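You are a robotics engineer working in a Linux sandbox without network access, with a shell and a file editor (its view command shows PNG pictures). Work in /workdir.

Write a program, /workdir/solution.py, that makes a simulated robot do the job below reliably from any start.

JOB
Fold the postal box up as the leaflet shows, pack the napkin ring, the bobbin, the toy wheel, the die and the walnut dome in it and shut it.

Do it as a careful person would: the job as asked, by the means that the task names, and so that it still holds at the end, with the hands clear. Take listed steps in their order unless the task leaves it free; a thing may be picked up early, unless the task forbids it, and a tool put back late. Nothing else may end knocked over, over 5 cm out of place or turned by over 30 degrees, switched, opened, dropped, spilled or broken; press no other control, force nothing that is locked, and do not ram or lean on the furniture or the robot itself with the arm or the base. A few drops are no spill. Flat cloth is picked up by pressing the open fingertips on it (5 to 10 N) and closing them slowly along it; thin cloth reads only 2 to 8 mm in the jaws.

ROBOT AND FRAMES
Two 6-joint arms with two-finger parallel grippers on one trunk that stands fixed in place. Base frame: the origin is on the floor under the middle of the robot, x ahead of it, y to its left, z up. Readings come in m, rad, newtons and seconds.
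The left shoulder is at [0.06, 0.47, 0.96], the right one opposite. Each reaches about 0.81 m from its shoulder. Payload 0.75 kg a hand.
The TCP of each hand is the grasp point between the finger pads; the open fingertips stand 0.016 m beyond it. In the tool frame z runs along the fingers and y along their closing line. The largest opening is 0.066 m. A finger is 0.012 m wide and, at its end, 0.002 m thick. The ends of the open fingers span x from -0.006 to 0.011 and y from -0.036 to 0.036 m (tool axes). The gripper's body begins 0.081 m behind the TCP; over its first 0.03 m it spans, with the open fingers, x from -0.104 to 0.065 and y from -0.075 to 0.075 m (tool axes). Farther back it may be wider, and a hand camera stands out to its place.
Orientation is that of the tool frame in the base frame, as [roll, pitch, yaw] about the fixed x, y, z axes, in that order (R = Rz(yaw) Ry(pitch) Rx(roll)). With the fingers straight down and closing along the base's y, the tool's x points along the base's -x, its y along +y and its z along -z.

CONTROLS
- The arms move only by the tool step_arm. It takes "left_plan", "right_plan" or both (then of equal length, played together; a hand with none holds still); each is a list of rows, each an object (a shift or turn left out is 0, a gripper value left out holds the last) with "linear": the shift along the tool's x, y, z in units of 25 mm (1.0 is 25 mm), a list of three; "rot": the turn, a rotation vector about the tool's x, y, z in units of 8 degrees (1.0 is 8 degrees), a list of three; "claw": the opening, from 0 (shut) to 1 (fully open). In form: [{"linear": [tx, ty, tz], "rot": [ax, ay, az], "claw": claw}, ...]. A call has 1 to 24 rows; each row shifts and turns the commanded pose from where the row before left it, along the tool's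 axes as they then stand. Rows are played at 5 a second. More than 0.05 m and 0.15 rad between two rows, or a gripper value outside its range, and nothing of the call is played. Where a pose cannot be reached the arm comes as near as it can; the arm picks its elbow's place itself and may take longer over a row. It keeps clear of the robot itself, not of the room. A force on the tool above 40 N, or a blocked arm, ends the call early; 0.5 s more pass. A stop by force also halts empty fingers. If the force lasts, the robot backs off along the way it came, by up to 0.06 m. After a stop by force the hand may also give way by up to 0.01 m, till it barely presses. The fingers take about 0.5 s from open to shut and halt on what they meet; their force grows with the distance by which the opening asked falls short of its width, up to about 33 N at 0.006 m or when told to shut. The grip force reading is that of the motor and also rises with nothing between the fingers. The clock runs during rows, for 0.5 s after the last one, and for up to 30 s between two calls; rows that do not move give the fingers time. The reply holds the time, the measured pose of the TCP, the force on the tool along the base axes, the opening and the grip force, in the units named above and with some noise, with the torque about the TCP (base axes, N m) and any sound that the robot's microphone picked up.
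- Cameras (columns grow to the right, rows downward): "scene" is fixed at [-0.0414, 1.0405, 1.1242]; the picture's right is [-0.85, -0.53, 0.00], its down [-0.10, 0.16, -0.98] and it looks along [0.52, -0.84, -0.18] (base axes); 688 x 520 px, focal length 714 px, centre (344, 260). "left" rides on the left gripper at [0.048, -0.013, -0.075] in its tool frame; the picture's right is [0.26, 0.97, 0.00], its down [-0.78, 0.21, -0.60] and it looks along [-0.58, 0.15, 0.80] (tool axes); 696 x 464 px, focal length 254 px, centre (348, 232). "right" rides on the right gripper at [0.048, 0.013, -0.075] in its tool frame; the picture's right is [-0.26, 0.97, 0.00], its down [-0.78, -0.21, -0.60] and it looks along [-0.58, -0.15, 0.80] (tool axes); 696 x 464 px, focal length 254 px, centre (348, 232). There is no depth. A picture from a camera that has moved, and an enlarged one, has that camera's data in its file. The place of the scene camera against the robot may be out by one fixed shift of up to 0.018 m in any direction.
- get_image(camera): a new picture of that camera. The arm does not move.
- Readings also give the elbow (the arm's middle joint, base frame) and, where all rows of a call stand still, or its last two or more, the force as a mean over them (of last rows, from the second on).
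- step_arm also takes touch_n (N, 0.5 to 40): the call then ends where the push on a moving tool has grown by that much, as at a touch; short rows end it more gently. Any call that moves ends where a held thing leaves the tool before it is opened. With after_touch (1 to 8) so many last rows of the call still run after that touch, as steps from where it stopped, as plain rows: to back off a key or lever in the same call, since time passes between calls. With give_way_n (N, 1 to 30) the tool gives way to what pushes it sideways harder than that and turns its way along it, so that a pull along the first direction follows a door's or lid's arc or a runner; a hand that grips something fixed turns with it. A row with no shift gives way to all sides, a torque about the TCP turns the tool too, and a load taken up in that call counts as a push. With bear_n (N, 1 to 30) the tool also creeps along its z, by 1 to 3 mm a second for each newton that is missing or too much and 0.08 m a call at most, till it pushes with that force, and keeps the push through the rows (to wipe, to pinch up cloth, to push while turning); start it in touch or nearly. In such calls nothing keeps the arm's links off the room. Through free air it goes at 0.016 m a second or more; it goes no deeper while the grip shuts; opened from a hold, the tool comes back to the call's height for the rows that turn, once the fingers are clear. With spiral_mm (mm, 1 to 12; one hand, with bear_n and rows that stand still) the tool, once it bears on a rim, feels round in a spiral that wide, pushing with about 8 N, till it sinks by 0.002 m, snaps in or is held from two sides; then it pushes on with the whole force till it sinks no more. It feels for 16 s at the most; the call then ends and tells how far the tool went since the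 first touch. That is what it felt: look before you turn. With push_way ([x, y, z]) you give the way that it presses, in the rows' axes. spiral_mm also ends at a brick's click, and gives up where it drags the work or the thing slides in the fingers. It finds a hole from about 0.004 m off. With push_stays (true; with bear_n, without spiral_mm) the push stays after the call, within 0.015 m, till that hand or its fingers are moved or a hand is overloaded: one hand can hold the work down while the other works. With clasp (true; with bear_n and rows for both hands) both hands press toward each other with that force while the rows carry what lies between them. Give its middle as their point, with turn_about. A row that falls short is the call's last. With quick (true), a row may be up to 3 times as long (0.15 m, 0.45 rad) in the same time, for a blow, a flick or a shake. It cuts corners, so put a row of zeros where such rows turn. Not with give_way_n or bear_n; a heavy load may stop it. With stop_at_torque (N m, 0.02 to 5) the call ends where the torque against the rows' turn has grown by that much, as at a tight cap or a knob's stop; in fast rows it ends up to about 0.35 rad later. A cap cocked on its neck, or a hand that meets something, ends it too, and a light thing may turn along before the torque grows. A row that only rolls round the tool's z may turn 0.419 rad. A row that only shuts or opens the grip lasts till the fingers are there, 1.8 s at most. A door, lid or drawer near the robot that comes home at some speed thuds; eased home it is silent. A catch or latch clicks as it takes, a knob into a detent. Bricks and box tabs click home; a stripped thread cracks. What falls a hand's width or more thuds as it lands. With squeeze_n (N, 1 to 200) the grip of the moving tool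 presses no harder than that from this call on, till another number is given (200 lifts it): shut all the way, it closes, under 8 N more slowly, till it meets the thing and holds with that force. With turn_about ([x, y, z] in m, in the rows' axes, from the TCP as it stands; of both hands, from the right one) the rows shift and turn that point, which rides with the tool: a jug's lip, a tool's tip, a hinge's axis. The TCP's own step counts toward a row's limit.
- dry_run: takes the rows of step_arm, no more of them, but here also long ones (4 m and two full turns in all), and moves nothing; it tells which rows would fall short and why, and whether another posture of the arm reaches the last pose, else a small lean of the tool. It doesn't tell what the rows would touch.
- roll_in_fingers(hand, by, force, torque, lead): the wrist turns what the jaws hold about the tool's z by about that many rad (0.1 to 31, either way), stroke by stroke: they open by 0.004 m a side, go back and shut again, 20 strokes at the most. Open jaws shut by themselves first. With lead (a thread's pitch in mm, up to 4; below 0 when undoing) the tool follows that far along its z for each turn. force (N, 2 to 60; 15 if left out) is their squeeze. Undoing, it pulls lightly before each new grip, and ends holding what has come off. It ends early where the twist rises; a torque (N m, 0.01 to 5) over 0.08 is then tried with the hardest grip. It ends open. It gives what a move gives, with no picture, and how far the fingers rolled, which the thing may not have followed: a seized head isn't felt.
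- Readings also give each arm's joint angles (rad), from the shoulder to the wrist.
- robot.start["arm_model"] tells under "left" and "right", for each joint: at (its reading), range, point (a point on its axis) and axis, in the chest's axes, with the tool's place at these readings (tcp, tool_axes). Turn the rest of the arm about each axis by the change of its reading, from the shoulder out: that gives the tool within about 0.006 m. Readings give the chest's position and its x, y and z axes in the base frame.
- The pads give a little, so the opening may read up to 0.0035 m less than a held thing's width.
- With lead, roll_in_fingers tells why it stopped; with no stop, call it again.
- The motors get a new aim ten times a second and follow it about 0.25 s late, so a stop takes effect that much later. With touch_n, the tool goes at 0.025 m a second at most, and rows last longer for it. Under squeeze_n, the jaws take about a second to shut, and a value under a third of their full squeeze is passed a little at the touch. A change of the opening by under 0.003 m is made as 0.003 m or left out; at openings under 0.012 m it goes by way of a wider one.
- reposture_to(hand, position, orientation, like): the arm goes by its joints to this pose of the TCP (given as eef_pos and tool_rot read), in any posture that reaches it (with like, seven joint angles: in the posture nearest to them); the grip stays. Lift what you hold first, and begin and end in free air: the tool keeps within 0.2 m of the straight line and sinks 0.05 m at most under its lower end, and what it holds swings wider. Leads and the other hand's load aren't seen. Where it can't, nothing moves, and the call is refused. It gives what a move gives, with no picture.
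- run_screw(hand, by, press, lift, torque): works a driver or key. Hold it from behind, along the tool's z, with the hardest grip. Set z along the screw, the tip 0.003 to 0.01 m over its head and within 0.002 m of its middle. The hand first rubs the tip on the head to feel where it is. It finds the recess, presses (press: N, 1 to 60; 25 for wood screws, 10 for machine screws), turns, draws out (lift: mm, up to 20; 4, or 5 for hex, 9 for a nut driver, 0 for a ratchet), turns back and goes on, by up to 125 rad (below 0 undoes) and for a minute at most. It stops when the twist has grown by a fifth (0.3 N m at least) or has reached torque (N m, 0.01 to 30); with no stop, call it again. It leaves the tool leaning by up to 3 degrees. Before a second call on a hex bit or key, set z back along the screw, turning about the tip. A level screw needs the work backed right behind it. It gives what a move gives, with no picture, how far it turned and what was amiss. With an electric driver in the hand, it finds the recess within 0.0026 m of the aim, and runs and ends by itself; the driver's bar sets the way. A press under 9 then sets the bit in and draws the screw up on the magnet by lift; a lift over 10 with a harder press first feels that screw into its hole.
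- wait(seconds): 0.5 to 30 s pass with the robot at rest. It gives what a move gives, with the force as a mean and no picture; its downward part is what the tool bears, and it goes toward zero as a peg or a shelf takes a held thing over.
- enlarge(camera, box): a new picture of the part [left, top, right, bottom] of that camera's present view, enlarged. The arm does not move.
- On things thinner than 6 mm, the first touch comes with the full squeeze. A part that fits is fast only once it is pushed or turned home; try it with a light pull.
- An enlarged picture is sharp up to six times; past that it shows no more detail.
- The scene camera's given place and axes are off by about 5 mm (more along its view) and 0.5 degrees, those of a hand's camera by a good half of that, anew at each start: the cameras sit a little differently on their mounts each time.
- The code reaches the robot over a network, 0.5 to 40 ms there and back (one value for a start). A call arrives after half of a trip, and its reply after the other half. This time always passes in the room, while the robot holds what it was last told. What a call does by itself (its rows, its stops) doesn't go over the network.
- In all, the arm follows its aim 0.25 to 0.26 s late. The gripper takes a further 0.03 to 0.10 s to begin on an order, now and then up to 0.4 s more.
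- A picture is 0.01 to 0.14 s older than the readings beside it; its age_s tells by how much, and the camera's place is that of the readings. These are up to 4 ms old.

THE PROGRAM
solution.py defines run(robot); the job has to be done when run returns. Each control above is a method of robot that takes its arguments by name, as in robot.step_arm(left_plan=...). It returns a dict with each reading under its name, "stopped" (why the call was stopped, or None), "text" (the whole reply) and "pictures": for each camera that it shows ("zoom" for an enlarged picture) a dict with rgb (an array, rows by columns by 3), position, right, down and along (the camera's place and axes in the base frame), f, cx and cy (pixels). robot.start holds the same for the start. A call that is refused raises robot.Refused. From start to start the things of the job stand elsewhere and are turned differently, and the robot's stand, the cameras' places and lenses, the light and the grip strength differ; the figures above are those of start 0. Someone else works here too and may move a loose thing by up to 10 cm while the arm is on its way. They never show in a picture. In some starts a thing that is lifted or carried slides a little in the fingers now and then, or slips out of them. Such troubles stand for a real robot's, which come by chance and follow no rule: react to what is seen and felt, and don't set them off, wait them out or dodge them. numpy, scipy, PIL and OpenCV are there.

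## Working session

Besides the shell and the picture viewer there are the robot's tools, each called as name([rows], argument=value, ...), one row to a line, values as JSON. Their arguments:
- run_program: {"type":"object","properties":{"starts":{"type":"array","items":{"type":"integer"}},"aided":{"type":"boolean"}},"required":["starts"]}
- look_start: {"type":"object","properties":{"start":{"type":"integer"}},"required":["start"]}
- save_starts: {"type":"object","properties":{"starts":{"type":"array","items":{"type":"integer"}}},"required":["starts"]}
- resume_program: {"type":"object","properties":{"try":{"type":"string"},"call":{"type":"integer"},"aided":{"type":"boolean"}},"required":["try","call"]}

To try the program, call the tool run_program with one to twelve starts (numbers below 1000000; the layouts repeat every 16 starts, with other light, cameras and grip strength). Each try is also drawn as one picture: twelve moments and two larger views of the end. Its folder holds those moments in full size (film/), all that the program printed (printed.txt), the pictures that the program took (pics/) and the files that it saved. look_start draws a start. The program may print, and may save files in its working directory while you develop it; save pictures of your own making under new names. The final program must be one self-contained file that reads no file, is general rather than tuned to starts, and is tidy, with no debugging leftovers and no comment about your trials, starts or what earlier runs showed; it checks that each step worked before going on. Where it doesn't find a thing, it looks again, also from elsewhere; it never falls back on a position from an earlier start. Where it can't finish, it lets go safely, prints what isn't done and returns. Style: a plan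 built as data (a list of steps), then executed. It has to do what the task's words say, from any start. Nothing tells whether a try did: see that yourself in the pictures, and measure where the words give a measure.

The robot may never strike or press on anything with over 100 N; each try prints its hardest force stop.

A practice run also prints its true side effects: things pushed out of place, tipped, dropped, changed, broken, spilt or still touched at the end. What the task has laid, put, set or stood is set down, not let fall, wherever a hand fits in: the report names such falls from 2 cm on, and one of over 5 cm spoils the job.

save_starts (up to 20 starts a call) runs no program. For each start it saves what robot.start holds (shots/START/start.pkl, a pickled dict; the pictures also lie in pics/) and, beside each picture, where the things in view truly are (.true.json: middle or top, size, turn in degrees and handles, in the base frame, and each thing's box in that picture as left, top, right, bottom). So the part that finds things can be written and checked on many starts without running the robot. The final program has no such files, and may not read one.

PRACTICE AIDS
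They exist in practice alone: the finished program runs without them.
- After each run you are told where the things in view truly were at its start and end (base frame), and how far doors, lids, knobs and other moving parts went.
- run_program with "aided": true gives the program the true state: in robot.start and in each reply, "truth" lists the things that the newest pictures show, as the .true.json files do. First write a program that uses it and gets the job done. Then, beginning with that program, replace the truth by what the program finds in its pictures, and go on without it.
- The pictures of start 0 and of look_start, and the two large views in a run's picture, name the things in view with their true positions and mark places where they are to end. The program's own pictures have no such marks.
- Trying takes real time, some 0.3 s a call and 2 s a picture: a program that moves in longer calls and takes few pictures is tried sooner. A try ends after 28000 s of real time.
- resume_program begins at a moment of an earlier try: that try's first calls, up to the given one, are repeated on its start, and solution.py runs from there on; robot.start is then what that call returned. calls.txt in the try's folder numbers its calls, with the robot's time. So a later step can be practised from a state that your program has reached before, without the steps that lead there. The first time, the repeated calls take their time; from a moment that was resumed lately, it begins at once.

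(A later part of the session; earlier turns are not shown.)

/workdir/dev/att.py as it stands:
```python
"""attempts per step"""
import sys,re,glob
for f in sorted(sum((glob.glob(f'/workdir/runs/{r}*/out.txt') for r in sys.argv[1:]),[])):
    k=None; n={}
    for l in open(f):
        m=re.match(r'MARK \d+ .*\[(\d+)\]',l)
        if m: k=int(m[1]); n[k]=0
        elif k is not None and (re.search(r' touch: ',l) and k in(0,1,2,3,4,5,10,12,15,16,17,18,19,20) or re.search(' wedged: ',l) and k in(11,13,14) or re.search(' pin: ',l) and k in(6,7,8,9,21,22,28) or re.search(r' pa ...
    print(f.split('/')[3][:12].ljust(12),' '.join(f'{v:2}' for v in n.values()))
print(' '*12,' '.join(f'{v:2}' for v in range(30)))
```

run_program(starts=[42,43,51,52,53,54,57,58,59,60,61,63], aided=true)

```text
start 42: the program ran to its end; ended at 1748 s after 931 calls; force stops 0; side effects: none; picture: runs/117_start42/film.png
truly, at the start (base frame, m): postal box middle [0.258, -0.25, 0.741], turned 133.0 degrees; napkin ring middle [0.496, -0.037, 0.754], turned -132.0 degrees; postal box inside top [0.257, -0.252, 0.743], turned 133.0 degrees; bobbin middle [0.514, 0.044, 0.756], turned -129.0 degrees; toy wheel middle [0.485, -0.138, 0.75], turned -158.0 degrees; die middle [0.576, 0.009, 0.755], turned -133.0 degrees; walnut dome middle [0.561, -0.088, 0.754], turned -121.0 degrees; leaflet middle [0.41, -0.431, 0.873], turned -135.0 degrees; postal box left front ear middle [0.409, -0.252, 0.741], turned to -0.0 degrees (shut 90.0, open 0.0); postal box left side middle [0.328, -0.326, 0.741], turned to 0.0 degrees (shut 90.0, open 0.0); postal box right front ear middle [0.27, -0.1, 0.741], turned to -0.0 degrees (shut 90.0, open 0.0); postal box inner wall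 middle [0.374, -0.144, 0.741], turned to 0.0 degrees (shut 90.0, open 0.0); postal box wall top middle [0.356, -0.16, 0.741], turned to 0.0 degrees (shut 90.0, open 0.0); postal box left back ear middle [0.249, -0.399, 0.741], turned to 0.0 degrees (shut 90.0, open 0.0); postal box front wall middle [0.338, -0.177, 0.741], turned to -0.0 degrees (shut 90.0, open 0.0); postal box right side middle [0.189, -0.174, 0.741], turned to 0.0 degrees (shut 90.0, open 0.0)
truly, at the end (base frame, m): postal box middle [0.438, 0.007, 0.741], turned 143.0 degrees; postal box inside top [0.437, 0.005, 0.743], turned 143.0 degrees; leaflet middle [0.41, -0.431, 0.873], turned -135.0 degrees
truly, parts that move: postal box left front ear turns from 90 (shut) to 0 (open) degrees: -0 at the start, -35.5 to 169.1 on the way, 89.5 at the end; postal box left side turns from 90 (shut) to 0 (open) degrees: 0 at the start, 0 to 150.6 on the way, 88.6 at the end; postal box right front ear turns from 90 (shut) to 0 (open) degrees: -0 at the start, -28.7 to 169.6 on the way, 89.5 at the end; postal box inner wall turns from 90 (shut) to 0 (open) degrees: 0 at the start, -1.4 to 142.8 on the way, 98.7 at the end; postal box wall top turns from 90 (shut) to 0 (open) degrees: 0 at the start, -0.4 to 82.3 on the way, 80.2 at the end; postal box left back ear turns from 90 (shut) to 0 (open) degrees: 0 at the start, -36.1 to 169.6 on the way, 89.6 at the end; postal box front wall turns from 90 (shut) to 0 (open) degrees: -0 at the start, -1 to 90.7 on the way, 89.4 at the end; postal box right side turns from 90 (shut) to 0 (open) degrees: 0 at the start, 0 to 148.8 on the way, 89.4 at the end

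start 43: the program ran to its end; ended at 1727 s after 917 calls; force stops 0; side effects: none; picture: runs/117_start43/film.png
truly, at the start (base frame, m): postal box middle [0.317, -0.192, 0.741], turned 139.0 degrees; napkin ring middle [0.454, 0.048, 0.754], turned -151.0 degrees; postal box inside top [0.316, -0.193, 0.743], turned 139.0 degrees; bobbin middle [0.566, 0.068, 0.756], turned -143.0 degrees; toy wheel middle [0.487, -0.028, 0.75], turned -164.0 degrees; die middle [0.603, -0.064, 0.755], turned -113.0 degrees; walnut dome middle [0.541, -0.111, 0.754], turned -99.0 degrees; postal box left side middle [0.395, -0.259, 0.741], turned to 0.0 degrees (shut 90.0, open 0.0); leaflet middle [0.42, -0.425, 0.873], turned -135.0 degrees; postal box front wall middle [0.388, -0.11, 0.741], turned to -0.0 degrees (shut 90.0, open 0.0); postal box left front ear middle [0.467, -0.175, 0.741], turned to -0.0 degrees (shut 90.0, open 0.0); postal box wall top middle [0.404, -0.091, 0.741], turned to 0.0 degrees (shut 90.0, open 0.0); postal box back wall middle [0.246, -0.274, 0.741], turned to -0.0 degrees (shut 90.0, open 0.0); postal box left back ear middle [0.325, -0.341, 0.741], turned to 0.0 degrees (shut 90.0, open 0.0); postal box inner wall middle [0.42, -0.072, 0.741], turned to 0.0 degrees (shut 90.0, open 0.0); postal box right side middle [0.239, -0.125, 0.741], turned to 0.0 degrees (shut 90.0, open 0.0)
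truly, at the end (base frame, m): postal box middle [0.396, -0.07, 0.741], turned 153.0 degrees; postal box inside top [0.396, -0.071, 0.743], turned 153.0 degrees; leaflet middle [0.42, -0.425, 0.873], turned -135.0 degrees
truly, parts that move: postal box left side turns from 90 (shut) to 0 (open) degrees: 0 at the start, 0 to 149.3 on the way, 88.5 at the end; postal box front wall turns from 90 (shut) to 0 (open) degrees: -0 at the start, -1.9 to 90.9 on the way, 89.4 at the end; postal box left front ear turns from 90 (shut) to 0 (open) degrees: -0 at the start, -30.1 to 171.4 on the way, 89.5 at the end; postal box wall top turns from 90 (shut) to 0 (open) degrees: 0 at the start, -0.4 to 80.4 on the way, 79.4 at the end; postal box back wall turns from 90 (shut) to 0 (open) degrees: -0 at the start, -2.1 to 90.6 on the way, 87.2 at the end; postal box left back ear turns from 90 (shut) to 0 (open) degrees: 0 at the start, -30.5 to 168.7 on the way, 90.5 at the end; postal box inner wall turns from 90 (shut) to 0 (open) degrees: 0 at the start, 0 to 154 on the way, 99.5 at the end; postal box right side turns from 90 (shut) to 0 (open) degrees: 0 at the start, 0 to 149.5 on the way, 89.4 at the end

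start 51: the program ran to its end; ended at 1901 s after 1022 calls; force stops 3, the hardest at 40 N; side effects: none; picture: runs/117_start51/film.png
truly, at the start (base frame, m): postal box middle [0.255, -0.203, 0.741], turned 140.0 degrees; napkin ring middle [0.468, 0.046, 0.754], turned -119.0 degrees; postal box inside top [0.254, -0.204, 0.743], turned 140.0 degrees; bobbin middle [0.523, 0.001, 0.756], turned -124.0 degrees; toy wheel middle [0.474, -0.061, 0.75], turned -117.0 degrees; die middle [0.605, -0.07, 0.755], turned -96.0 degrees; walnut dome middle [0.562, -0.12, 0.754], turned -128.0 degrees; leaflet middle [0.421, -0.423, 0.873], turned -136.0 degrees; postal box left side middle [0.334, -0.269, 0.741], turned to 0.0 degrees (shut 90.0, open 0.0); postal box left front ear middle [0.405, -0.184, 0.741], turned to -0.0 degrees (shut 90.0, open 0.0); postal box left back ear middle [0.265, -0.352, 0.741], turned to 0.0 degrees (shut 90.0, open 0.0); postal box right front ear middle [0.247, -0.052, 0.741], turned to -0.0 degrees (shut 90.0, open 0.0); postal box inner wall middle [0.356, -0.082, 0.741], turned to 0.0 degrees (shut 90.0, open 0.0); postal box wall top middle [0.34, -0.101, 0.741], turned to 0.0 degrees (shut 90.0, open 0.0); postal box front wall middle [0.324, -0.12, 0.741], turned to -0.0 degrees (shut 90.0, open 0.0); postal box back wall middle [0.185, -0.286, 0.741], turned to -0.0 degrees (shut 90.0, open 0.0)
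truly, at the end (base frame, m): postal box middle [0.437, -0.012, 0.741], turned 144.0 degrees; postal box inside top [0.436, -0.013, 0.743], turned 144.0 degrees; leaflet middle [0.421, -0.423, 0.873], turned -136.0 degrees
truly, parts that move: postal box left side turns from 90 (shut) to 0 (open) degrees: 0 at the start, 0 to 150.4 on the way, 88.6 at the end; postal box left front ear turns from 90 (shut) to 0 (open) degrees: -0 at the start, -34.3 to 170.8 on the way, 89.5 at the end; postal box left back ear turns from 90 (shut) to 0 (open) degrees: 0 at the start, -34.8 to 172 on the way, 89.6 at the end; postal box right front ear turns from 90 (shut) to 0 (open) degrees: -0 at the start, -32.2 to 172 on the way, 89.6 at the end; postal box inner wall turns from 90 (shut) to 0 (open) degrees: 0 at the start, -1.4 to 148.2 on the way, 100 at the end; postal box wall top turns from 90 (shut) to 0 (open) degrees: 0 at the start, -0.4 to 79.9 on the way, 78.8 at the end; postal box front wall turns from 90 (shut) to 0 (open) degrees: -0 at the start, -2.4 to 91 on the way, 89.4 at the end; postal box back wall turns from 90 (shut) to 0 (open) degrees: -0 at the start, -2.3 to 90.6 on the way, 87.3 at the end

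start 52: the program ran to its end; ended at 1700 s after 893 calls; force stops 0; side effects: none; picture: runs/117_start52/film.png
truly, at the start (base frame, m): postal box middle [0.295, -0.21, 0.741], turned 130.0 degrees; napkin ring middle [0.428, 0.033, 0.754], turned -147.0 degrees; postal box inside top [0.294, -0.211, 0.743], turned 130.0 degrees; bobbin middle [0.492, 0.074, 0.756], turned -161.0 degrees; toy wheel middle [0.491, -0.021, 0.75], turned -155.0 degrees; die middle [0.563, -0.118, 0.755], turned -114.0 degrees; walnut dome middle [0.592, -0.06, 0.754], turned -144.0 degrees; leaflet middle [0.407, -0.428, 0.873], turned -133.0 degrees; postal box left side middle [0.361, -0.289, 0.741], turned to 0.0 degrees (shut 90.0, open 0.0); postal box left back ear middle [0.279, -0.358, 0.742], turned to 0.0 degrees (shut 90.0, open 0.0); postal box back wall middle [0.212, -0.28, 0.741], turned to -0.0 degrees (shut 90.0, open 0.0); postal box left front ear middle [0.446, -0.218, 0.741], turned to -0.0 degrees (shut 90.0, open 0.0); postal box front wall middle [0.378, -0.14, 0.741], turned to 0.0 degrees (shut 90.0, open 0.0); postal box wall top middle [0.397, -0.124, 0.741], turned to 0.0 degrees (shut 90.0, open 0.0); postal box right side middle [0.228, -0.131, 0.741], turned to -0.0 degrees (shut 90.0, open 0.0); postal box right front ear middle [0.313, -0.06, 0.741], turned to -0.0 degrees (shut 90.0, open 0.0)
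truly, at the end (base frame, m): postal box middle [0.416, -0.042, 0.741], turned 148.0 degrees; napkin ring middle [0.424, -0.098, 0.757], turned 107.0 degrees; bobbin middle [0.413, -0.042, 0.759], turned -176.0 degrees; toy wheel middle [0.367, -0.056, 0.753], turned -19.0 degrees; die middle [0.462, -0.033, 0.758], turned -135.0 degrees; walnut dome middle [0.405, 0.0, 0.757], turned -100.0 degrees; leaflet middle [0.407, -0.428, 0.873], turned -133.0 degrees; brass corner pin middle [0.518, 0.378, 0.788], turned -135.0 degrees; brass corner pin middle [0.552, 0.412, 0.788], turned -135.0 degrees; postal box lid flap middle [0.381, -0.098, 0.939], turned to 65.8 degrees (shut 90.0, open 0.0); brass corner pin middle [0.552, 0.344, 0.788], turned -135.0 degrees; postal box lid middle [0.364, -0.125, 0.855], turned to 49.5 degrees (shut 90.0, open 0.0); postal box left lid wing middle [0.436, -0.151, 0.855], turned to 96.3 degrees (shut 90.0, open 0.0); drilled pin block middle [0.552, 0.378, 0.758], turned -135.0 degrees
truly, parts that move: postal box left side turns from 90 (shut) to 0 (open) degrees: 0 at the start, 0 to 151.2 on the way, 88.6 at the end; postal box left back ear turns from 90 (shut) to 0 (open) degrees: 0 at the start, -37.6 to 172 on the way, 88 at the end; postal box back wall turns from 90 (shut) to 0 (open) degrees: -0 at the start, -3.4 to 90.6 on the way, 51.6 at the end; postal box left front ear turns from 90 (shut) to 0 (open) degrees: -0 at the start, -37.1 to 172 on the way, 89.5 at the end; postal box front wall turns from 90 (shut) to 0 (open) degrees: 0 at the start, -2.1 to 91.1 on the way, 89.4 at the end; postal box wall top turns from 90 (shut) to 0 (open) degrees: 0 at the start, -0.4 to 82.2 on the way, 80.7 at the end; postal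 box right side turns from 90 (shut) to 0 (open) degrees: -0 at the start, -0 to 148.4 on the way, 88.6 at the end; postal box right front ear turns from 90 (shut) to 0 (open) degrees: -0 at the start, -27.8 to 170.6 on the way, 89.5 at the end

start 53: the program ran to its end; ended at 1933 s after 1014 calls; force stops 5, the hardest at 40 N; side effects: none; picture: runs/117_start53/film.png
truly, at the start (base frame, m): postal box middle [0.314, -0.273, 0.741], turned 130.0 degrees; napkin ring middle [0.455, 0.01, 0.754], turned -165.0 degrees; postal box inside top [0.312, -0.274, 0.743], turned 130.0 degrees; bobbin middle [0.572, -0.046, 0.756], turned -160.0 degrees; toy wheel middle [0.501, -0.078, 0.75], turned -154.0 degrees; die middle [0.609, -0.084, 0.755], turned -137.0 degrees; walnut dome middle [0.552, -0.155, 0.754], turned -124.0 degrees; leaflet middle [0.445, -0.469, 0.873], turned -135.0 degrees; postal box left side middle [0.38, -0.352, 0.741], turned to 0.0 degrees (shut 90.0, open 0.0); postal box left front ear middle [0.464, -0.281, 0.741], turned to -0.0 degrees (shut 90.0, open 0.0); postal box left back ear middle [0.297, -0.421, 0.741], turned to 0.0 degrees (shut 90.0, open 0.0); postal box front wall middle [0.397, -0.203, 0.741], turned to -0.0 degrees (shut 90.0, open 0.0); postal box back wall middle [0.23, -0.342, 0.741], turned to -0.0 degrees (shut 90.0, open 0.0); postal box wall top middle [0.416, -0.187, 0.741], turned to 0.0 degrees (shut 90.0, open 0.0); postal box inner wall middle [0.435, -0.172, 0.741], turned to 0.0 degrees (shut 90.0, open 0.0); postal box left lid wing middle [0.209, -0.482, 0.741], turned to 0.0 degrees (shut 90.0, open 0.0)
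truly, at the end (base frame, m): postal box inside top [0.435, -0.055, 0.743], turned 150.0 degrees; leaflet middle [0.448, -0.474, 0.873], turned -136.0 degrees; brass corner pin middle [0.553, 0.342, 0.788], turned -135.0 degrees; brass corner pin middle [0.587, 0.376, 0.788], turned -135.0 degrees
truly, parts that move: postal box left side turns from 90 (shut) to 0 (open) degrees: 0 at the start, 0 to 148.8 on the way, 88.5 at the end; postal box left front ear turns from 90 (shut) to 0 (open) degrees: -0 at the start, -28.4 to 172 on the way, 89.5 at the end; postal box left back ear turns from 90 (shut) to 0 (open) degrees: 0 at the start, -28.6 to 171 on the way, 89.7 at the end; postal box front wall turns from 90 (shut) to 0 (open) degrees: -0 at the start, -0.9 to 90.7 on the way, 89.4 at the end; postal box back wall turns from 90 (shut) to 0 (open) degrees: -0 at the start, -0.8 to 90.6 on the way, 87.2 at the end; postal box wall top turns from 90 (shut) to 0 (open) degrees: 0 at the start, -0.4 to 80.7 on the way, 79.3 at the end; postal box inner wall turns from 90 (shut) to 0 (open) degrees: 0 at the start, 0 to 152.9 on the way, 99.6 at the end; postal box left lid wing turns from 90 (shut) to 0 (open) degrees: 0 at the start, 0 to 172 on the way, 96.9 at the end

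start 54: the program ran to its end; ended at 1580 s after 830 calls; force stops 0; side effects: none; picture: runs/117_start54/film.png
truly, at the start (base frame, m): postal box middle [0.271, -0.194, 0.741], turned 127.0 degrees; napkin ring middle [0.447, -0.059, 0.754], turned -137.0 degrees; postal box inside top [0.27, -0.195, 0.743], turned 127.0 degrees; bobbin middle [0.453, 0.067, 0.756], turned -118.0 degrees; toy wheel middle [0.491, -0.11, 0.75], turned -134.0 degrees; die middle [0.597, -0.049, 0.755], turned -134.0 degrees; walnut dome middle [0.56, -0.086, 0.754], turned -141.0 degrees; postal box right front ear middle [0.298, -0.045, 0.741], turned to -0.0 degrees (shut 90.0, open 0.0); leaflet middle [0.42, -0.425, 0.873], turned -135.0 degrees; postal box inner wall middle [0.398, -0.1, 0.741], turned to 0.0 degrees (shut 90.0, open 0.0); postal box left side middle [0.332, -0.277, 0.741], turned to 0.0 degrees (shut 90.0, open 0.0); postal box wall top middle [0.378, -0.114, 0.741], turned to -0.0 degrees (shut 90.0, open 0.0); postal box left front ear middle [0.421, -0.211, 0.741], turned to -0.0 degrees (shut 90.0, open 0.0); postal box front wall middle [0.358, -0.129, 0.741], turned to -0.0 degrees (shut 90.0, open 0.0); postal box left back ear middle [0.246, -0.34, 0.741], turned to 0.0 degrees (shut 90.0, open 0.0); postal box right side middle [0.21, -0.111, 0.741], turned to 0.0 degrees (shut 90.0, open 0.0)
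truly, at the end (base frame, m): postal box middle [0.423, -0.011, 0.741], turned 148.0 degrees; postal box inside top [0.422, -0.013, 0.743], turned 148.0 degrees; leaflet middle [0.42, -0.425, 0.873], turned -135.0 degrees; brass corner pin middle [0.552, 0.344, 0.788], turned -135.0 degrees; brass corner pin middle [0.586, 0.378, 0.788], turned -135.0 degrees
truly, parts that move: postal box right front ear turns from 90 (shut) to 0 (open) degrees: -0 at the start, -33.7 to 172 on the way, 89.5 at the end; postal box inner wall turns from 90 (shut) to 0 (open) degrees: 0 at the start, 0 to 123.9 on the way, 95.8 at the end; postal box left side turns from 90 (shut) to 0 (open) degrees: 0 at the start, 0 to 154.5 on the way, 88.7 at the end; postal box wall top turns from 90 (shut) to 0 (open) degrees: -0 at the start, -0.3 to 84.4 on the way, 83.2 at the end; postal box left front ear turns from 90 (shut) to 0 (open) degrees: -0 at the start, -49.2 to 172 on the way, 89.5 at the end; postal box front wall turns from 90 (shut) to 0 (open) degrees: -0 at the start, -1.9 to 90.7 on the way, 89.3 at the end; postal box left back ear turns from 90 (shut) to 0 (open) degrees: 0 at the start, -49.6 to 171.4 on the way, 89.5 at the end; postal box right side turns from 90 (shut) to 0 (open) degrees: 0 at the start, 0 to 150.3 on the way, 89.3 at the end

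start 57: the program ran to its end; ended at 1794 s after 942 calls; force stops 0; side effects: none; picture: runs/117_start57/film.png
truly, at the start (base frame, m): postal box middle [0.305, -0.189, 0.741], turned 125.0 degrees; napkin ring middle [0.467, -0.006, 0.754], turned -119.0 degrees; postal box inside top [0.303, -0.19, 0.743], turned 125.0 degrees; bobbin middle [0.499, 0.078, 0.756], turned -147.0 degrees; toy wheel middle [0.503, -0.073, 0.75], turned -99.0 degrees; die middle [0.617, -0.068, 0.755], turned -158.0 degrees; walnut dome middle [0.568, -0.173, 0.754], turned -121.0 degrees; leaflet middle [0.418, -0.435, 0.873], turned -135.0 degrees; postal box left side middle [0.364, -0.274, 0.741], turned to 0.0 degrees (shut 90.0, open 0.0); postal box left front ear middle [0.454, -0.21, 0.741], turned to -0.0 degrees (shut 90.0, open 0.0); postal box right front ear middle [0.336, -0.042, 0.741], turned to -0.0 degrees (shut 90.0, open 0.0); postal box left back ear middle [0.276, -0.335, 0.741], turned to 0.0 degrees (shut 90.0, open 0.0); postal box inner wall middle [0.434, -0.099, 0.741], turned to 0.0 degrees (shut 90.0, open 0.0); postal box wall top middle [0.414, -0.113, 0.741], turned to 0.0 degrees (shut 90.0, open 0.0); postal box front wall middle [0.393, -0.127, 0.741], turned to -0.0 degrees (shut 90.0, open 0.0); postal box right side middle [0.245, -0.105, 0.741], turned to 0.0 degrees (shut 90.0, open 0.0)
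truly, at the end (base frame, m): postal box middle [0.439, -0.022, 0.741], turned 144.0 degrees; postal box inside top [0.438, -0.023, 0.743], turned 144.0 degrees; leaflet middle [0.418, -0.435, 0.873], turned -135.0 degrees
truly, parts that move: postal box left side turns from 90 (shut) to 0 (open) degrees: 0 at the start, 0 to 151.7 on the way, 88.5 at the end; postal box left front ear turns from 90 (shut) to 0 (open) degrees: -0 at the start, -39.1 to 170.6 on the way, 89.5 at the end; postal box right front ear turns from 90 (shut) to 0 (open) degrees: -0 at the start, -36.3 to 170 on the way, 89.5 at the end; postal box left back ear turns from 90 (shut) to 0 (open) degrees: 0 at the start, -39.5 to 172 on the way, 89.7 at the end; postal box inner wall turns from 90 (shut) to 0 (open) degrees: 0 at the start, 0 to 154.5 on the way, 100.3 at the end; postal box wall top turns from 90 (shut) to 0 (open) degrees: 0 at the start, -0.4 to 81.2 on the way, 78.6 at the end; postal box front wall turns from 90 (shut) to 0 (open) degrees: -0 at the start, -1.8 to 90.7 on the way, 89.5 at the end; postal box right side turns from 90 (shut) to 0 (open) degrees: 0 at the start, 0 to 150.9 on the way, 89.4 at the end

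start 58: the program ran to its end; ended at 1772 s after 917 calls; force stops 1, the hardest at 40 N; side effects: none; picture: runs/117_start58/film.png
truly, at the start (base frame, m): postal box middle [0.258, -0.25, 0.741], turned 133.0 degrees; napkin ring middle [0.496, -0.037, 0.754], turned -132.0 degrees; postal box inside top [0.257, -0.252, 0.743], turned 133.0 degrees; bobbin middle [0.514, 0.044, 0.756], turned -129.0 degrees; toy wheel middle [0.485, -0.138, 0.75], turned -158.0 degrees; die middle [0.576, 0.009, 0.755], turned -133.0 degrees; walnut dome middle [0.561, -0.088, 0.754], turned -121.0 degrees; postal box left front ear middle [0.409, -0.252, 0.741], turned to -0.0 degrees (shut 90.0, open 0.0); leaflet middle [0.41, -0.431, 0.873], turned -135.0 degrees; postal box front wall middle [0.338, -0.177, 0.741], turned to -0.0 degrees (shut 90.0, open 0.0); postal box wall top middle [0.356, -0.16, 0.741], turned to 0.0 degrees (shut 90.0, open 0.0); postal box inner wall middle [0.374, -0.144, 0.741], turned to 0.0 degrees (shut 90.0, open 0.0); postal box left side middle [0.328, -0.326, 0.741], turned to 0.0 degrees (shut 90.0, open 0.0); postal box right front ear middle [0.27, -0.1, 0.741], turned to -0.0 degrees (shut 90.0, open 0.0); postal box left back ear middle [0.249, -0.399, 0.741], turned to 0.0 degrees (shut 90.0, open 0.0); postal box right side middle [0.189, -0.174, 0.741], turned to 0.0 degrees (shut 90.0, open 0.0)
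truly, at the end (base frame, m): postal box middle [0.44, -0.014, 0.741], turned 146.0 degrees; postal box inside top [0.439, -0.015, 0.743], turned 146.0 degrees; leaflet middle [0.41, -0.431, 0.873], turned -135.0 degrees
truly, parts that move: postal box left front ear turns from 90 (shut) to 0 (open) degrees: -0 at the start, -34.8 to 172 on the way, 89.6 at the end; postal box front wall turns from 90 (shut) to 0 (open) degrees: -0 at the start, -0.9 to 90.8 on the way, 89.5 at the end; postal box wall top turns from 90 (shut) to 0 (open) degrees: 0 at the start, -0.4 to 80.5 on the way, 78.7 at the end; postal box inner wall turns from 90 (shut) to 0 (open) degrees: 0 at the start, -0.1 to 152.8 on the way, 100.2 at the end; postal box left side turns from 90 (shut) to 0 (open) degrees: 0 at the start, 0 to 150.5 on the way, 88.6 at the end; postal box right front ear turns from 90 (shut) to 0 (open) degrees: -0 at the start, -35.1 to 169.7 on the way, 89.6 at the end; postal box left back ear turns from 90 (shut) to 0 (open) degrees: 0 at the start, -35.3 to 172 on the way, 89.8 at the end; postal box right side turns from 90 (shut) to 0 (open) degrees: 0 at the start, 0 to 150.4 on the way, 89.5 at the end

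start 59: the program ran to its end; ended at 1823 s after 954 calls; force stops 1, the hardest at 40 N; side effects: none; picture: runs/117_start59/film.png
truly, at the start (base frame, m): postal box middle [0.317, -0.192, 0.741], turned 139.0 degrees; napkin ring middle [0.454, 0.048, 0.754], turned -151.0 degrees; postal box inside top [0.316, -0.193, 0.743], turned 139.0 degrees; bobbin middle [0.566, 0.068, 0.756], turned -143.0 degrees; toy wheel middle [0.487, -0.028, 0.75], turned -164.0 degrees; die middle [0.603, -0.064, 0.755], turned -113.0 degrees; walnut dome middle [0.541, -0.111, 0.754], turned -99.0 degrees; postal box right side middle [0.239, -0.125, 0.741], turned to 0.0 degrees (shut 90.0, open 0.0); postal box front wall middle [0.388, -0.11, 0.741], turned to -0.0 degrees (shut 90.0, open 0.0); postal box wall top middle [0.404, -0.091, 0.741], turned to 0.0 degrees (shut 90.0, open 0.0); postal box right front ear middle [0.311, -0.041, 0.741], turned to -0.0 degrees (shut 90.0, open 0.0); postal box left side middle [0.395, -0.259, 0.741], turned to 0.0 degrees (shut 90.0, open 0.0); postal box back wall middle [0.246, -0.274, 0.741], turned to -0.0 degrees (shut 90.0, open 0.0); postal box inner wall middle [0.42, -0.072, 0.741], turned to 0.0 degrees (shut 90.0, open 0.0); postal box left front ear middle [0.467, -0.175, 0.741], turned to -0.0 degrees (shut 90.0, open 0.0); postal box right back ear middle [0.169, -0.206, 0.741], turned to 0.0 degrees (shut 90.0, open 0.0)
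truly, at the end (base frame, m): postal box middle [0.445, 0.007, 0.741], turned 149.0 degrees; postal box inside top [0.444, 0.005, 0.743], turned 149.0 degrees; leaflet middle [0.42, -0.425, 0.873], turned -135.0 degrees; brass corner pin middle [0.518, 0.378, 0.788], turned -135.0 degrees; brass corner pin middle [0.552, 0.412, 0.788], turned -135.0 degrees; brass corner pin middle [0.552, 0.344, 0.788], turned -135.0 degrees; brass corner pin middle [0.586, 0.378, 0.788], turned -135.0 degrees; drilled pin block middle [0.552, 0.378, 0.758], turned -135.0 degrees
truly, parts that move: postal box right side turns from 90 (shut) to 0 (open) degrees: 0 at the start, 0 to 150.4 on the way, 89.3 at the end; postal box front wall turns from 90 (shut) to 0 (open) degrees: -0 at the start, -1.2 to 90.8 on the way, 89.5 at the end; postal box wall top turns from 90 (shut) to 0 (open) degrees: 0 at the start, -0.3 to 80.8 on the way, 78.3 at the end; postal box right front ear turns from 90 (shut) to 0 (open) degrees: -0 at the start, -33.5 to 171.1 on the way, 89.5 at the end; postal box left side turns from 90 (shut) to 0 (open) degrees: 0 at the start, 0 to 151.5 on the way, 88.5 at the end; postal box back wall turns from 90 (shut) to 0 (open) degrees: -0 at the start, -2 to 90.6 on the way, 87.2 at the end; postal box inner wall turns from 90 (shut) to 0 (open) degrees: 0 at the start, -0.1 to 154.4 on the way, 100.6 at the end; postal box left front ear turns from 90 (shut) to 0 (open) degrees: -0 at the start, -38.4 to 172 on the way, 89.5 at the end

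start 60: the program ran to its end; ended at 1817 s after 954 calls; force stops 1, the hardest at 40 N; side effects: none; picture: runs/117_start60/film.png
truly, at the start (base frame, m): postal box middle [0.277, -0.226, 0.741], turned 135.0 degrees; napkin ring middle [0.415, -0.021, 0.754], turned -156.0 degrees; postal box inside top [0.276, -0.227, 0.743], turned 135.0 degrees; bobbin middle [0.515, 0.066, 0.756], turned -105.0 degrees; toy wheel middle [0.492, -0.065, 0.75], turned -113.0 degrees; die middle [0.546, -0.118, 0.755], turned -159.0 degrees; walnut dome middle [0.606, -0.071, 0.754], turned -168.0 degrees; leaflet middle [0.399, -0.445, 0.873], turned -136.0 degrees; postal box right front ear middle [0.283, -0.075, 0.741], turned to -0.0 degrees (shut 90.0, open 0.0); postal box left side middle [0.35, -0.299, 0.741], turned to 0.0 degrees (shut 90.0, open 0.0); postal box inner wall middle [0.389, -0.114, 0.741], turned to 0.0 degrees (shut 90.0, open 0.0); postal box left back ear middle [0.274, -0.374, 0.741], turned to 0.0 degrees (shut 90.0, open 0.0); postal box wall top middle [0.372, -0.132, 0.741], turned to 0.0 degrees (shut 90.0, open 0.0); postal box left front ear middle [0.428, -0.221, 0.741], turned to -0.0 degrees (shut 90.0, open 0.0); postal box front wall middle [0.354, -0.149, 0.741], turned to -0.0 degrees (shut 90.0, open 0.0); postal box back wall middle [0.201, -0.302, 0.741], turned to -0.0 degrees (shut 90.0, open 0.0)
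truly, at the end (base frame, m): postal box middle [0.446, 0.023, 0.741], turned 146.0 degrees; postal box inside top [0.445, 0.022, 0.743], turned 146.0 degrees; leaflet middle [0.399, -0.445, 0.873], turned -136.0 degrees
truly, parts that move: postal box right front ear turns from 90 (shut) to 0 (open) degrees: -0 at the start, -33 to 172 on the way, 89.5 at the end; postal box left side turns from 90 (shut) to 0 (open) degrees: 0 at the start, 0 to 145.8 on the way, 88.5 at the end; postal box inner wall turns from 90 (shut) to 0 (open) degrees: 0 at the start, -0.1 to 149.3 on the way, 99.5 at the end; postal box left back ear turns from 90 (shut) to 0 (open) degrees: 0 at the start, -27 to 172 on the way, 89.6 at the end; postal box wall top turns from 90 (shut) to 0 (open) degrees: 0 at the start, -0.3 to 81 on the way, 79.4 at the end; postal box left front ear turns from 90 (shut) to 0 (open) degrees: -0 at the start, -27.1 to 172 on the way, 89.5 at the end; postal box front wall turns from 90 (shut) to 0 (open) degrees: -0 at the start, -1.7 to 90.9 on the way, 89.4 at the end; postal box back wall turns from 90 (shut) to 0 (open) degrees: -0 at the start, -2 to 90.6 on the way, 87.2 at the end

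start 61: the program ran to its end; ended at 1885 s after 995 calls; force stops 0; side effects: none; picture: runs/117_start61/film.png
truly, at the start (base frame, m): postal box middle [0.27, -0.239, 0.741], turned 124.0 degrees; napkin ring middle [0.471, -0.063, 0.754], turned -118.0 degrees; postal box inside top [0.269, -0.24, 0.743], turned 124.0 degrees; bobbin middle [0.488, 0.062, 0.756], turned -115.0 degrees; toy wheel middle [0.36, -0.028, 0.75], turned -165.0 degrees; die middle [0.533, -0.163, 0.755], turned -89.0 degrees; walnut dome middle [0.569, -0.092, 0.754], turned -126.0 degrees; leaflet middle [0.421, -0.425, 0.873], turned -135.0 degrees; postal box left side middle [0.327, -0.325, 0.741], turned to 0.0 degrees (shut 90.0, open 0.0); postal box left front ear middle [0.419, -0.264, 0.741], turned to -0.0 degrees (shut 90.0, open 0.0); postal box left back ear middle [0.238, -0.384, 0.741], turned to 0.0 degrees (shut 90.0, open 0.0); postal box front wall middle [0.361, -0.179, 0.741], turned to -0.0 degrees (shut 90.0, open 0.0); postal box wall top middle [0.381, -0.166, 0.741], turned to -0.0 degrees (shut 90.0, open 0.0); postal box inner wall middle [0.402, -0.152, 0.742], turned to 0.0 degrees (shut 90.0, open 0.0); postal box back wall middle [0.18, -0.299, 0.741], turned to -0.0 degrees (shut 90.0, open 0.0); postal box right front ear middle [0.306, -0.092, 0.741], turned to -0.0 degrees (shut 90.0, open 0.0)
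truly, at the end (base frame, m): postal box inside top [0.396, -0.043, 0.743], turned 156.0 degrees; leaflet middle [0.421, -0.425, 0.873], turned -135.0 degrees; brass corner pin middle [0.518, 0.378, 0.788], turned -135.0 degrees; brass corner pin middle [0.552, 0.412, 0.788], turned -135.0 degrees; brass corner pin middle [0.552, 0.344, 0.788], turned -135.0 degrees; brass corner pin middle [0.586, 0.378, 0.788], turned -135.0 degrees; drilled pin block middle [0.552, 0.378, 0.758], turned -135.0 degrees
truly, parts that move: postal box left side turns from 90 (shut) to 0 (open) degrees: 0 at the start, 0 to 153.1 on the way, 88.8 at the end; postal box left front ear turns from 90 (shut) to 0 (open) degrees: -0 at the start, -46.5 to 172 on the way, 89.5 at the end; postal box left back ear turns from 90 (shut) to 0 (open) degrees: 0 at the start, -47 to 172 on the way, 89.6 at the end; postal box front wall turns from 90 (shut) to 0 (open) degrees: -0 at the start, -1.7 to 90.7 on the way, 89.4 at the end; postal box wall top turns from 90 (shut) to 0 (open) degrees: -0 at the start, -0.4 to 85.2 on the way, 82.7 at the end; postal box inner wall turns from 90 (shut) to 0 (open) degrees: 0 at the start, 0 to 154.5 on the way, 96.3 at the end; postal box back wall turns from 90 (shut) to 0 (open) degrees: -0 at the start, -2.1 to 90.6 on the way, 87.2 at the end; postal box right front ear turns from 90 (shut) to 0 (open) degrees: -0 at the start, -36.2 to 172 on the way, 89.5 at the end

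start 63: the program ran to its end; ended at 1922 s after 1029 calls; force stops 1, the hardest at 40 N; side effects: none; picture: runs/117_start63/film.png
truly, at the start (base frame, m): postal box middle [0.308, -0.21, 0.741], turned 140.0 degrees; napkin ring middle [0.46, 0.038, 0.754], turned -167.0 degrees; postal box inside top [0.307, -0.211, 0.743], turned 140.0 degrees; bobbin middle [0.519, 0.08, 0.756], turned -146.0 degrees; toy wheel middle [0.514, -0.096, 0.75], turned -135.0 degrees; die middle [0.545, 0.003, 0.755], turned -97.0 degrees; walnut dome middle [0.59, -0.114, 0.754], turned -120.0 degrees; leaflet middle [0.424, -0.413, 0.873], turned -133.0 degrees; postal box left side middle [0.388, -0.276, 0.741], turned to 0.0 degrees (shut 90.0, open 0.0); postal box left front ear middle [0.458, -0.191, 0.741], turned to -0.0 degrees (shut 90.0, open 0.0); postal box left back ear middle [0.318, -0.358, 0.741], turned to 0.0 degrees (shut 90.0, open 0.0); postal box right front ear middle [0.3, -0.059, 0.741], turned to -0.0 degrees (shut 90.0, open 0.0); postal box front wall middle [0.378, -0.126, 0.741], turned to -0.0 degrees (shut 90.0, open 0.0); postal box inner wall middle [0.409, -0.089, 0.741], turned to 0.0 degrees (shut 90.0, open 0.0); postal box back wall middle [0.239, -0.293, 0.741], turned to -0.0 degrees (shut 90.0, open 0.0); postal box wall top middle [0.394, -0.107, 0.741], turned to 0.0 degrees (shut 90.0, open 0.0)
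truly, at the end (base frame, m): postal box middle [0.419, -0.009, 0.741], turned 147.0 degrees; napkin ring middle [0.424, -0.059, 0.757], turned 135.0 degrees; postal box inside top [0.418, -0.011, 0.743], turned 147.0 degrees; bobbin middle [0.416, -0.013, 0.759], turned 152.0 degrees; toy wheel middle [0.368, -0.024, 0.753], turned -44.0 degrees; die middle [0.464, -0.004, 0.758], turned -90.0 degrees; walnut dome middle [0.408, 0.032, 0.757], turned -45.0 degrees; leaflet middle [0.424, -0.413, 0.873], turned -133.0 degrees; brass corner pin middle [0.518, 0.378, 0.788], turned -135.0 degrees; brass corner pin middle [0.552, 0.412, 0.788], turned -135.0 degrees; brass corner pin middle [0.552, 0.344, 0.788], turned -135.0 degrees; brass corner pin middle [0.586, 0.378, 0.788], turned -135.0 degrees; drilled pin block middle [0.552, 0.378, 0.758], turned -135.0 degrees
truly, parts that move: postal box left side turns from 90 (shut) to 0 (open) degrees: 0 at the start, 0 to 150.9 on the way, 88.6 at the end; postal box left front ear turns from 90 (shut) to 0 (open) degrees: -0 at the start, -36.5 to 172 on the way, 89.5 at the end; postal box left back ear turns from 90 (shut) to 0 (open) degrees: 0 at the start, -37 to 171.4 on the way, 87.8 at the end; postal box right front ear turns from 90 (shut) to 0 (open) degrees: -0 at the start, -35.2 to 170.1 on the way, 89.5 at the end; postal box front wall turns from 90 (shut) to 0 (open) degrees: -0 at the start, -0.9 to 90.8 on the way, 89.4 at the end; postal box inner wall turns from 90 (shut) to 0 (open) degrees: 0 at the start, -0.1 to 154.4 on the way, 99.7 at the end; postal box back wall turns from 90 (shut) to 0 (open) degrees: -0 at the start, -3.3 to 90.6 on the way, 51.6 at the end; postal box wall top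 turns from 90 (shut) to 0 (open) degrees: 0 at the start, -0.4 to 81.7 on the way, 79.2 at the end
```

```bash
cd /workdir; ls runs | tail -15; python dev/att.py 117 2>&1 | tail -40
```

```text
116_start55
116_start56
116_start62
117_start42
117_start43
117_start51
117_start52
117_start53
117_start54
117_start57
117_start58
117_start59
117_start60
117_start61
117_start63
117_start42   1  1  1  2  0  1  1  1  1  1  2  1  2  1  1  2  1  4  0  1  0  1  1  1  1  1  1  1  1  0  0
117_start43   1  1  1  2  1  1  1  1  1  1  1  1  2  1  1  2  1  2  0  1  1  1  1  1  1  1  1  1  1  0  0
117_start51   2  1  1  2  1  1  1  1  1  1  2  1  2  1  1  3  1  2  0  4  0  1  1  1  1  1  1  1  1  0  0
117_start52   1  1  1  1  1  1  1  1  1  1  2  1  1  1  1  2  0  2  0  1  1  1  1  1  1  1  1  1  1
117_start53   2  0  3  1  1  1  1  1  1  1  1  1  2  1  1  2  1  2  0  1  1  1  1  1  1  1  1  1  1  0  0
117_start54   1  1  1  1  1  1  1  1  1  1  1  1  1  1  1  2  0  2  0  1  0  1  1  1  1  1  1  1  1  0  0
117_start57   1  1  1  2  1  1  1  1  1  1  1  1  2  2  1  2  0  3  0  1  1  1  1  1  1  1  1  1  1  0  0
117_start58   1  1  1  1  1  1  1  1  1  1  1  1  2  1  1  2  0  2  0  1  1  1  1  1  1  1  1  1  1  0  0
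117_start59   2  1  1  1  1  1  1  1  1  1  2  1  2  1  1  2  0  2  0  1  1  1  1  1  1  1  1  1  1  0  0
117_start60   1  1  1  2  0  1  1  1  1  1  2  1  2  1  1  3  0  2  0  1  1  1  1  1  1  1  1  1  1  0  0
117_start61   1  1  1  2  1  1  1  1  1  1  2  1  2  1  1  2  1  2  1  1  1  1  1  1  1  1  1  1  1  0  0
117_start63   2  1  1  1  1  1  1  1  1  1  2  1  2  2  1  4  1  2  0  2  0  1  1  1  1  1  1  1  1
              0  1  2  3  4  5  6  7  8  9 10 11 12 13 14 15 16 17 18 19 20 21 22 23 24 25 26 27 28 29
```

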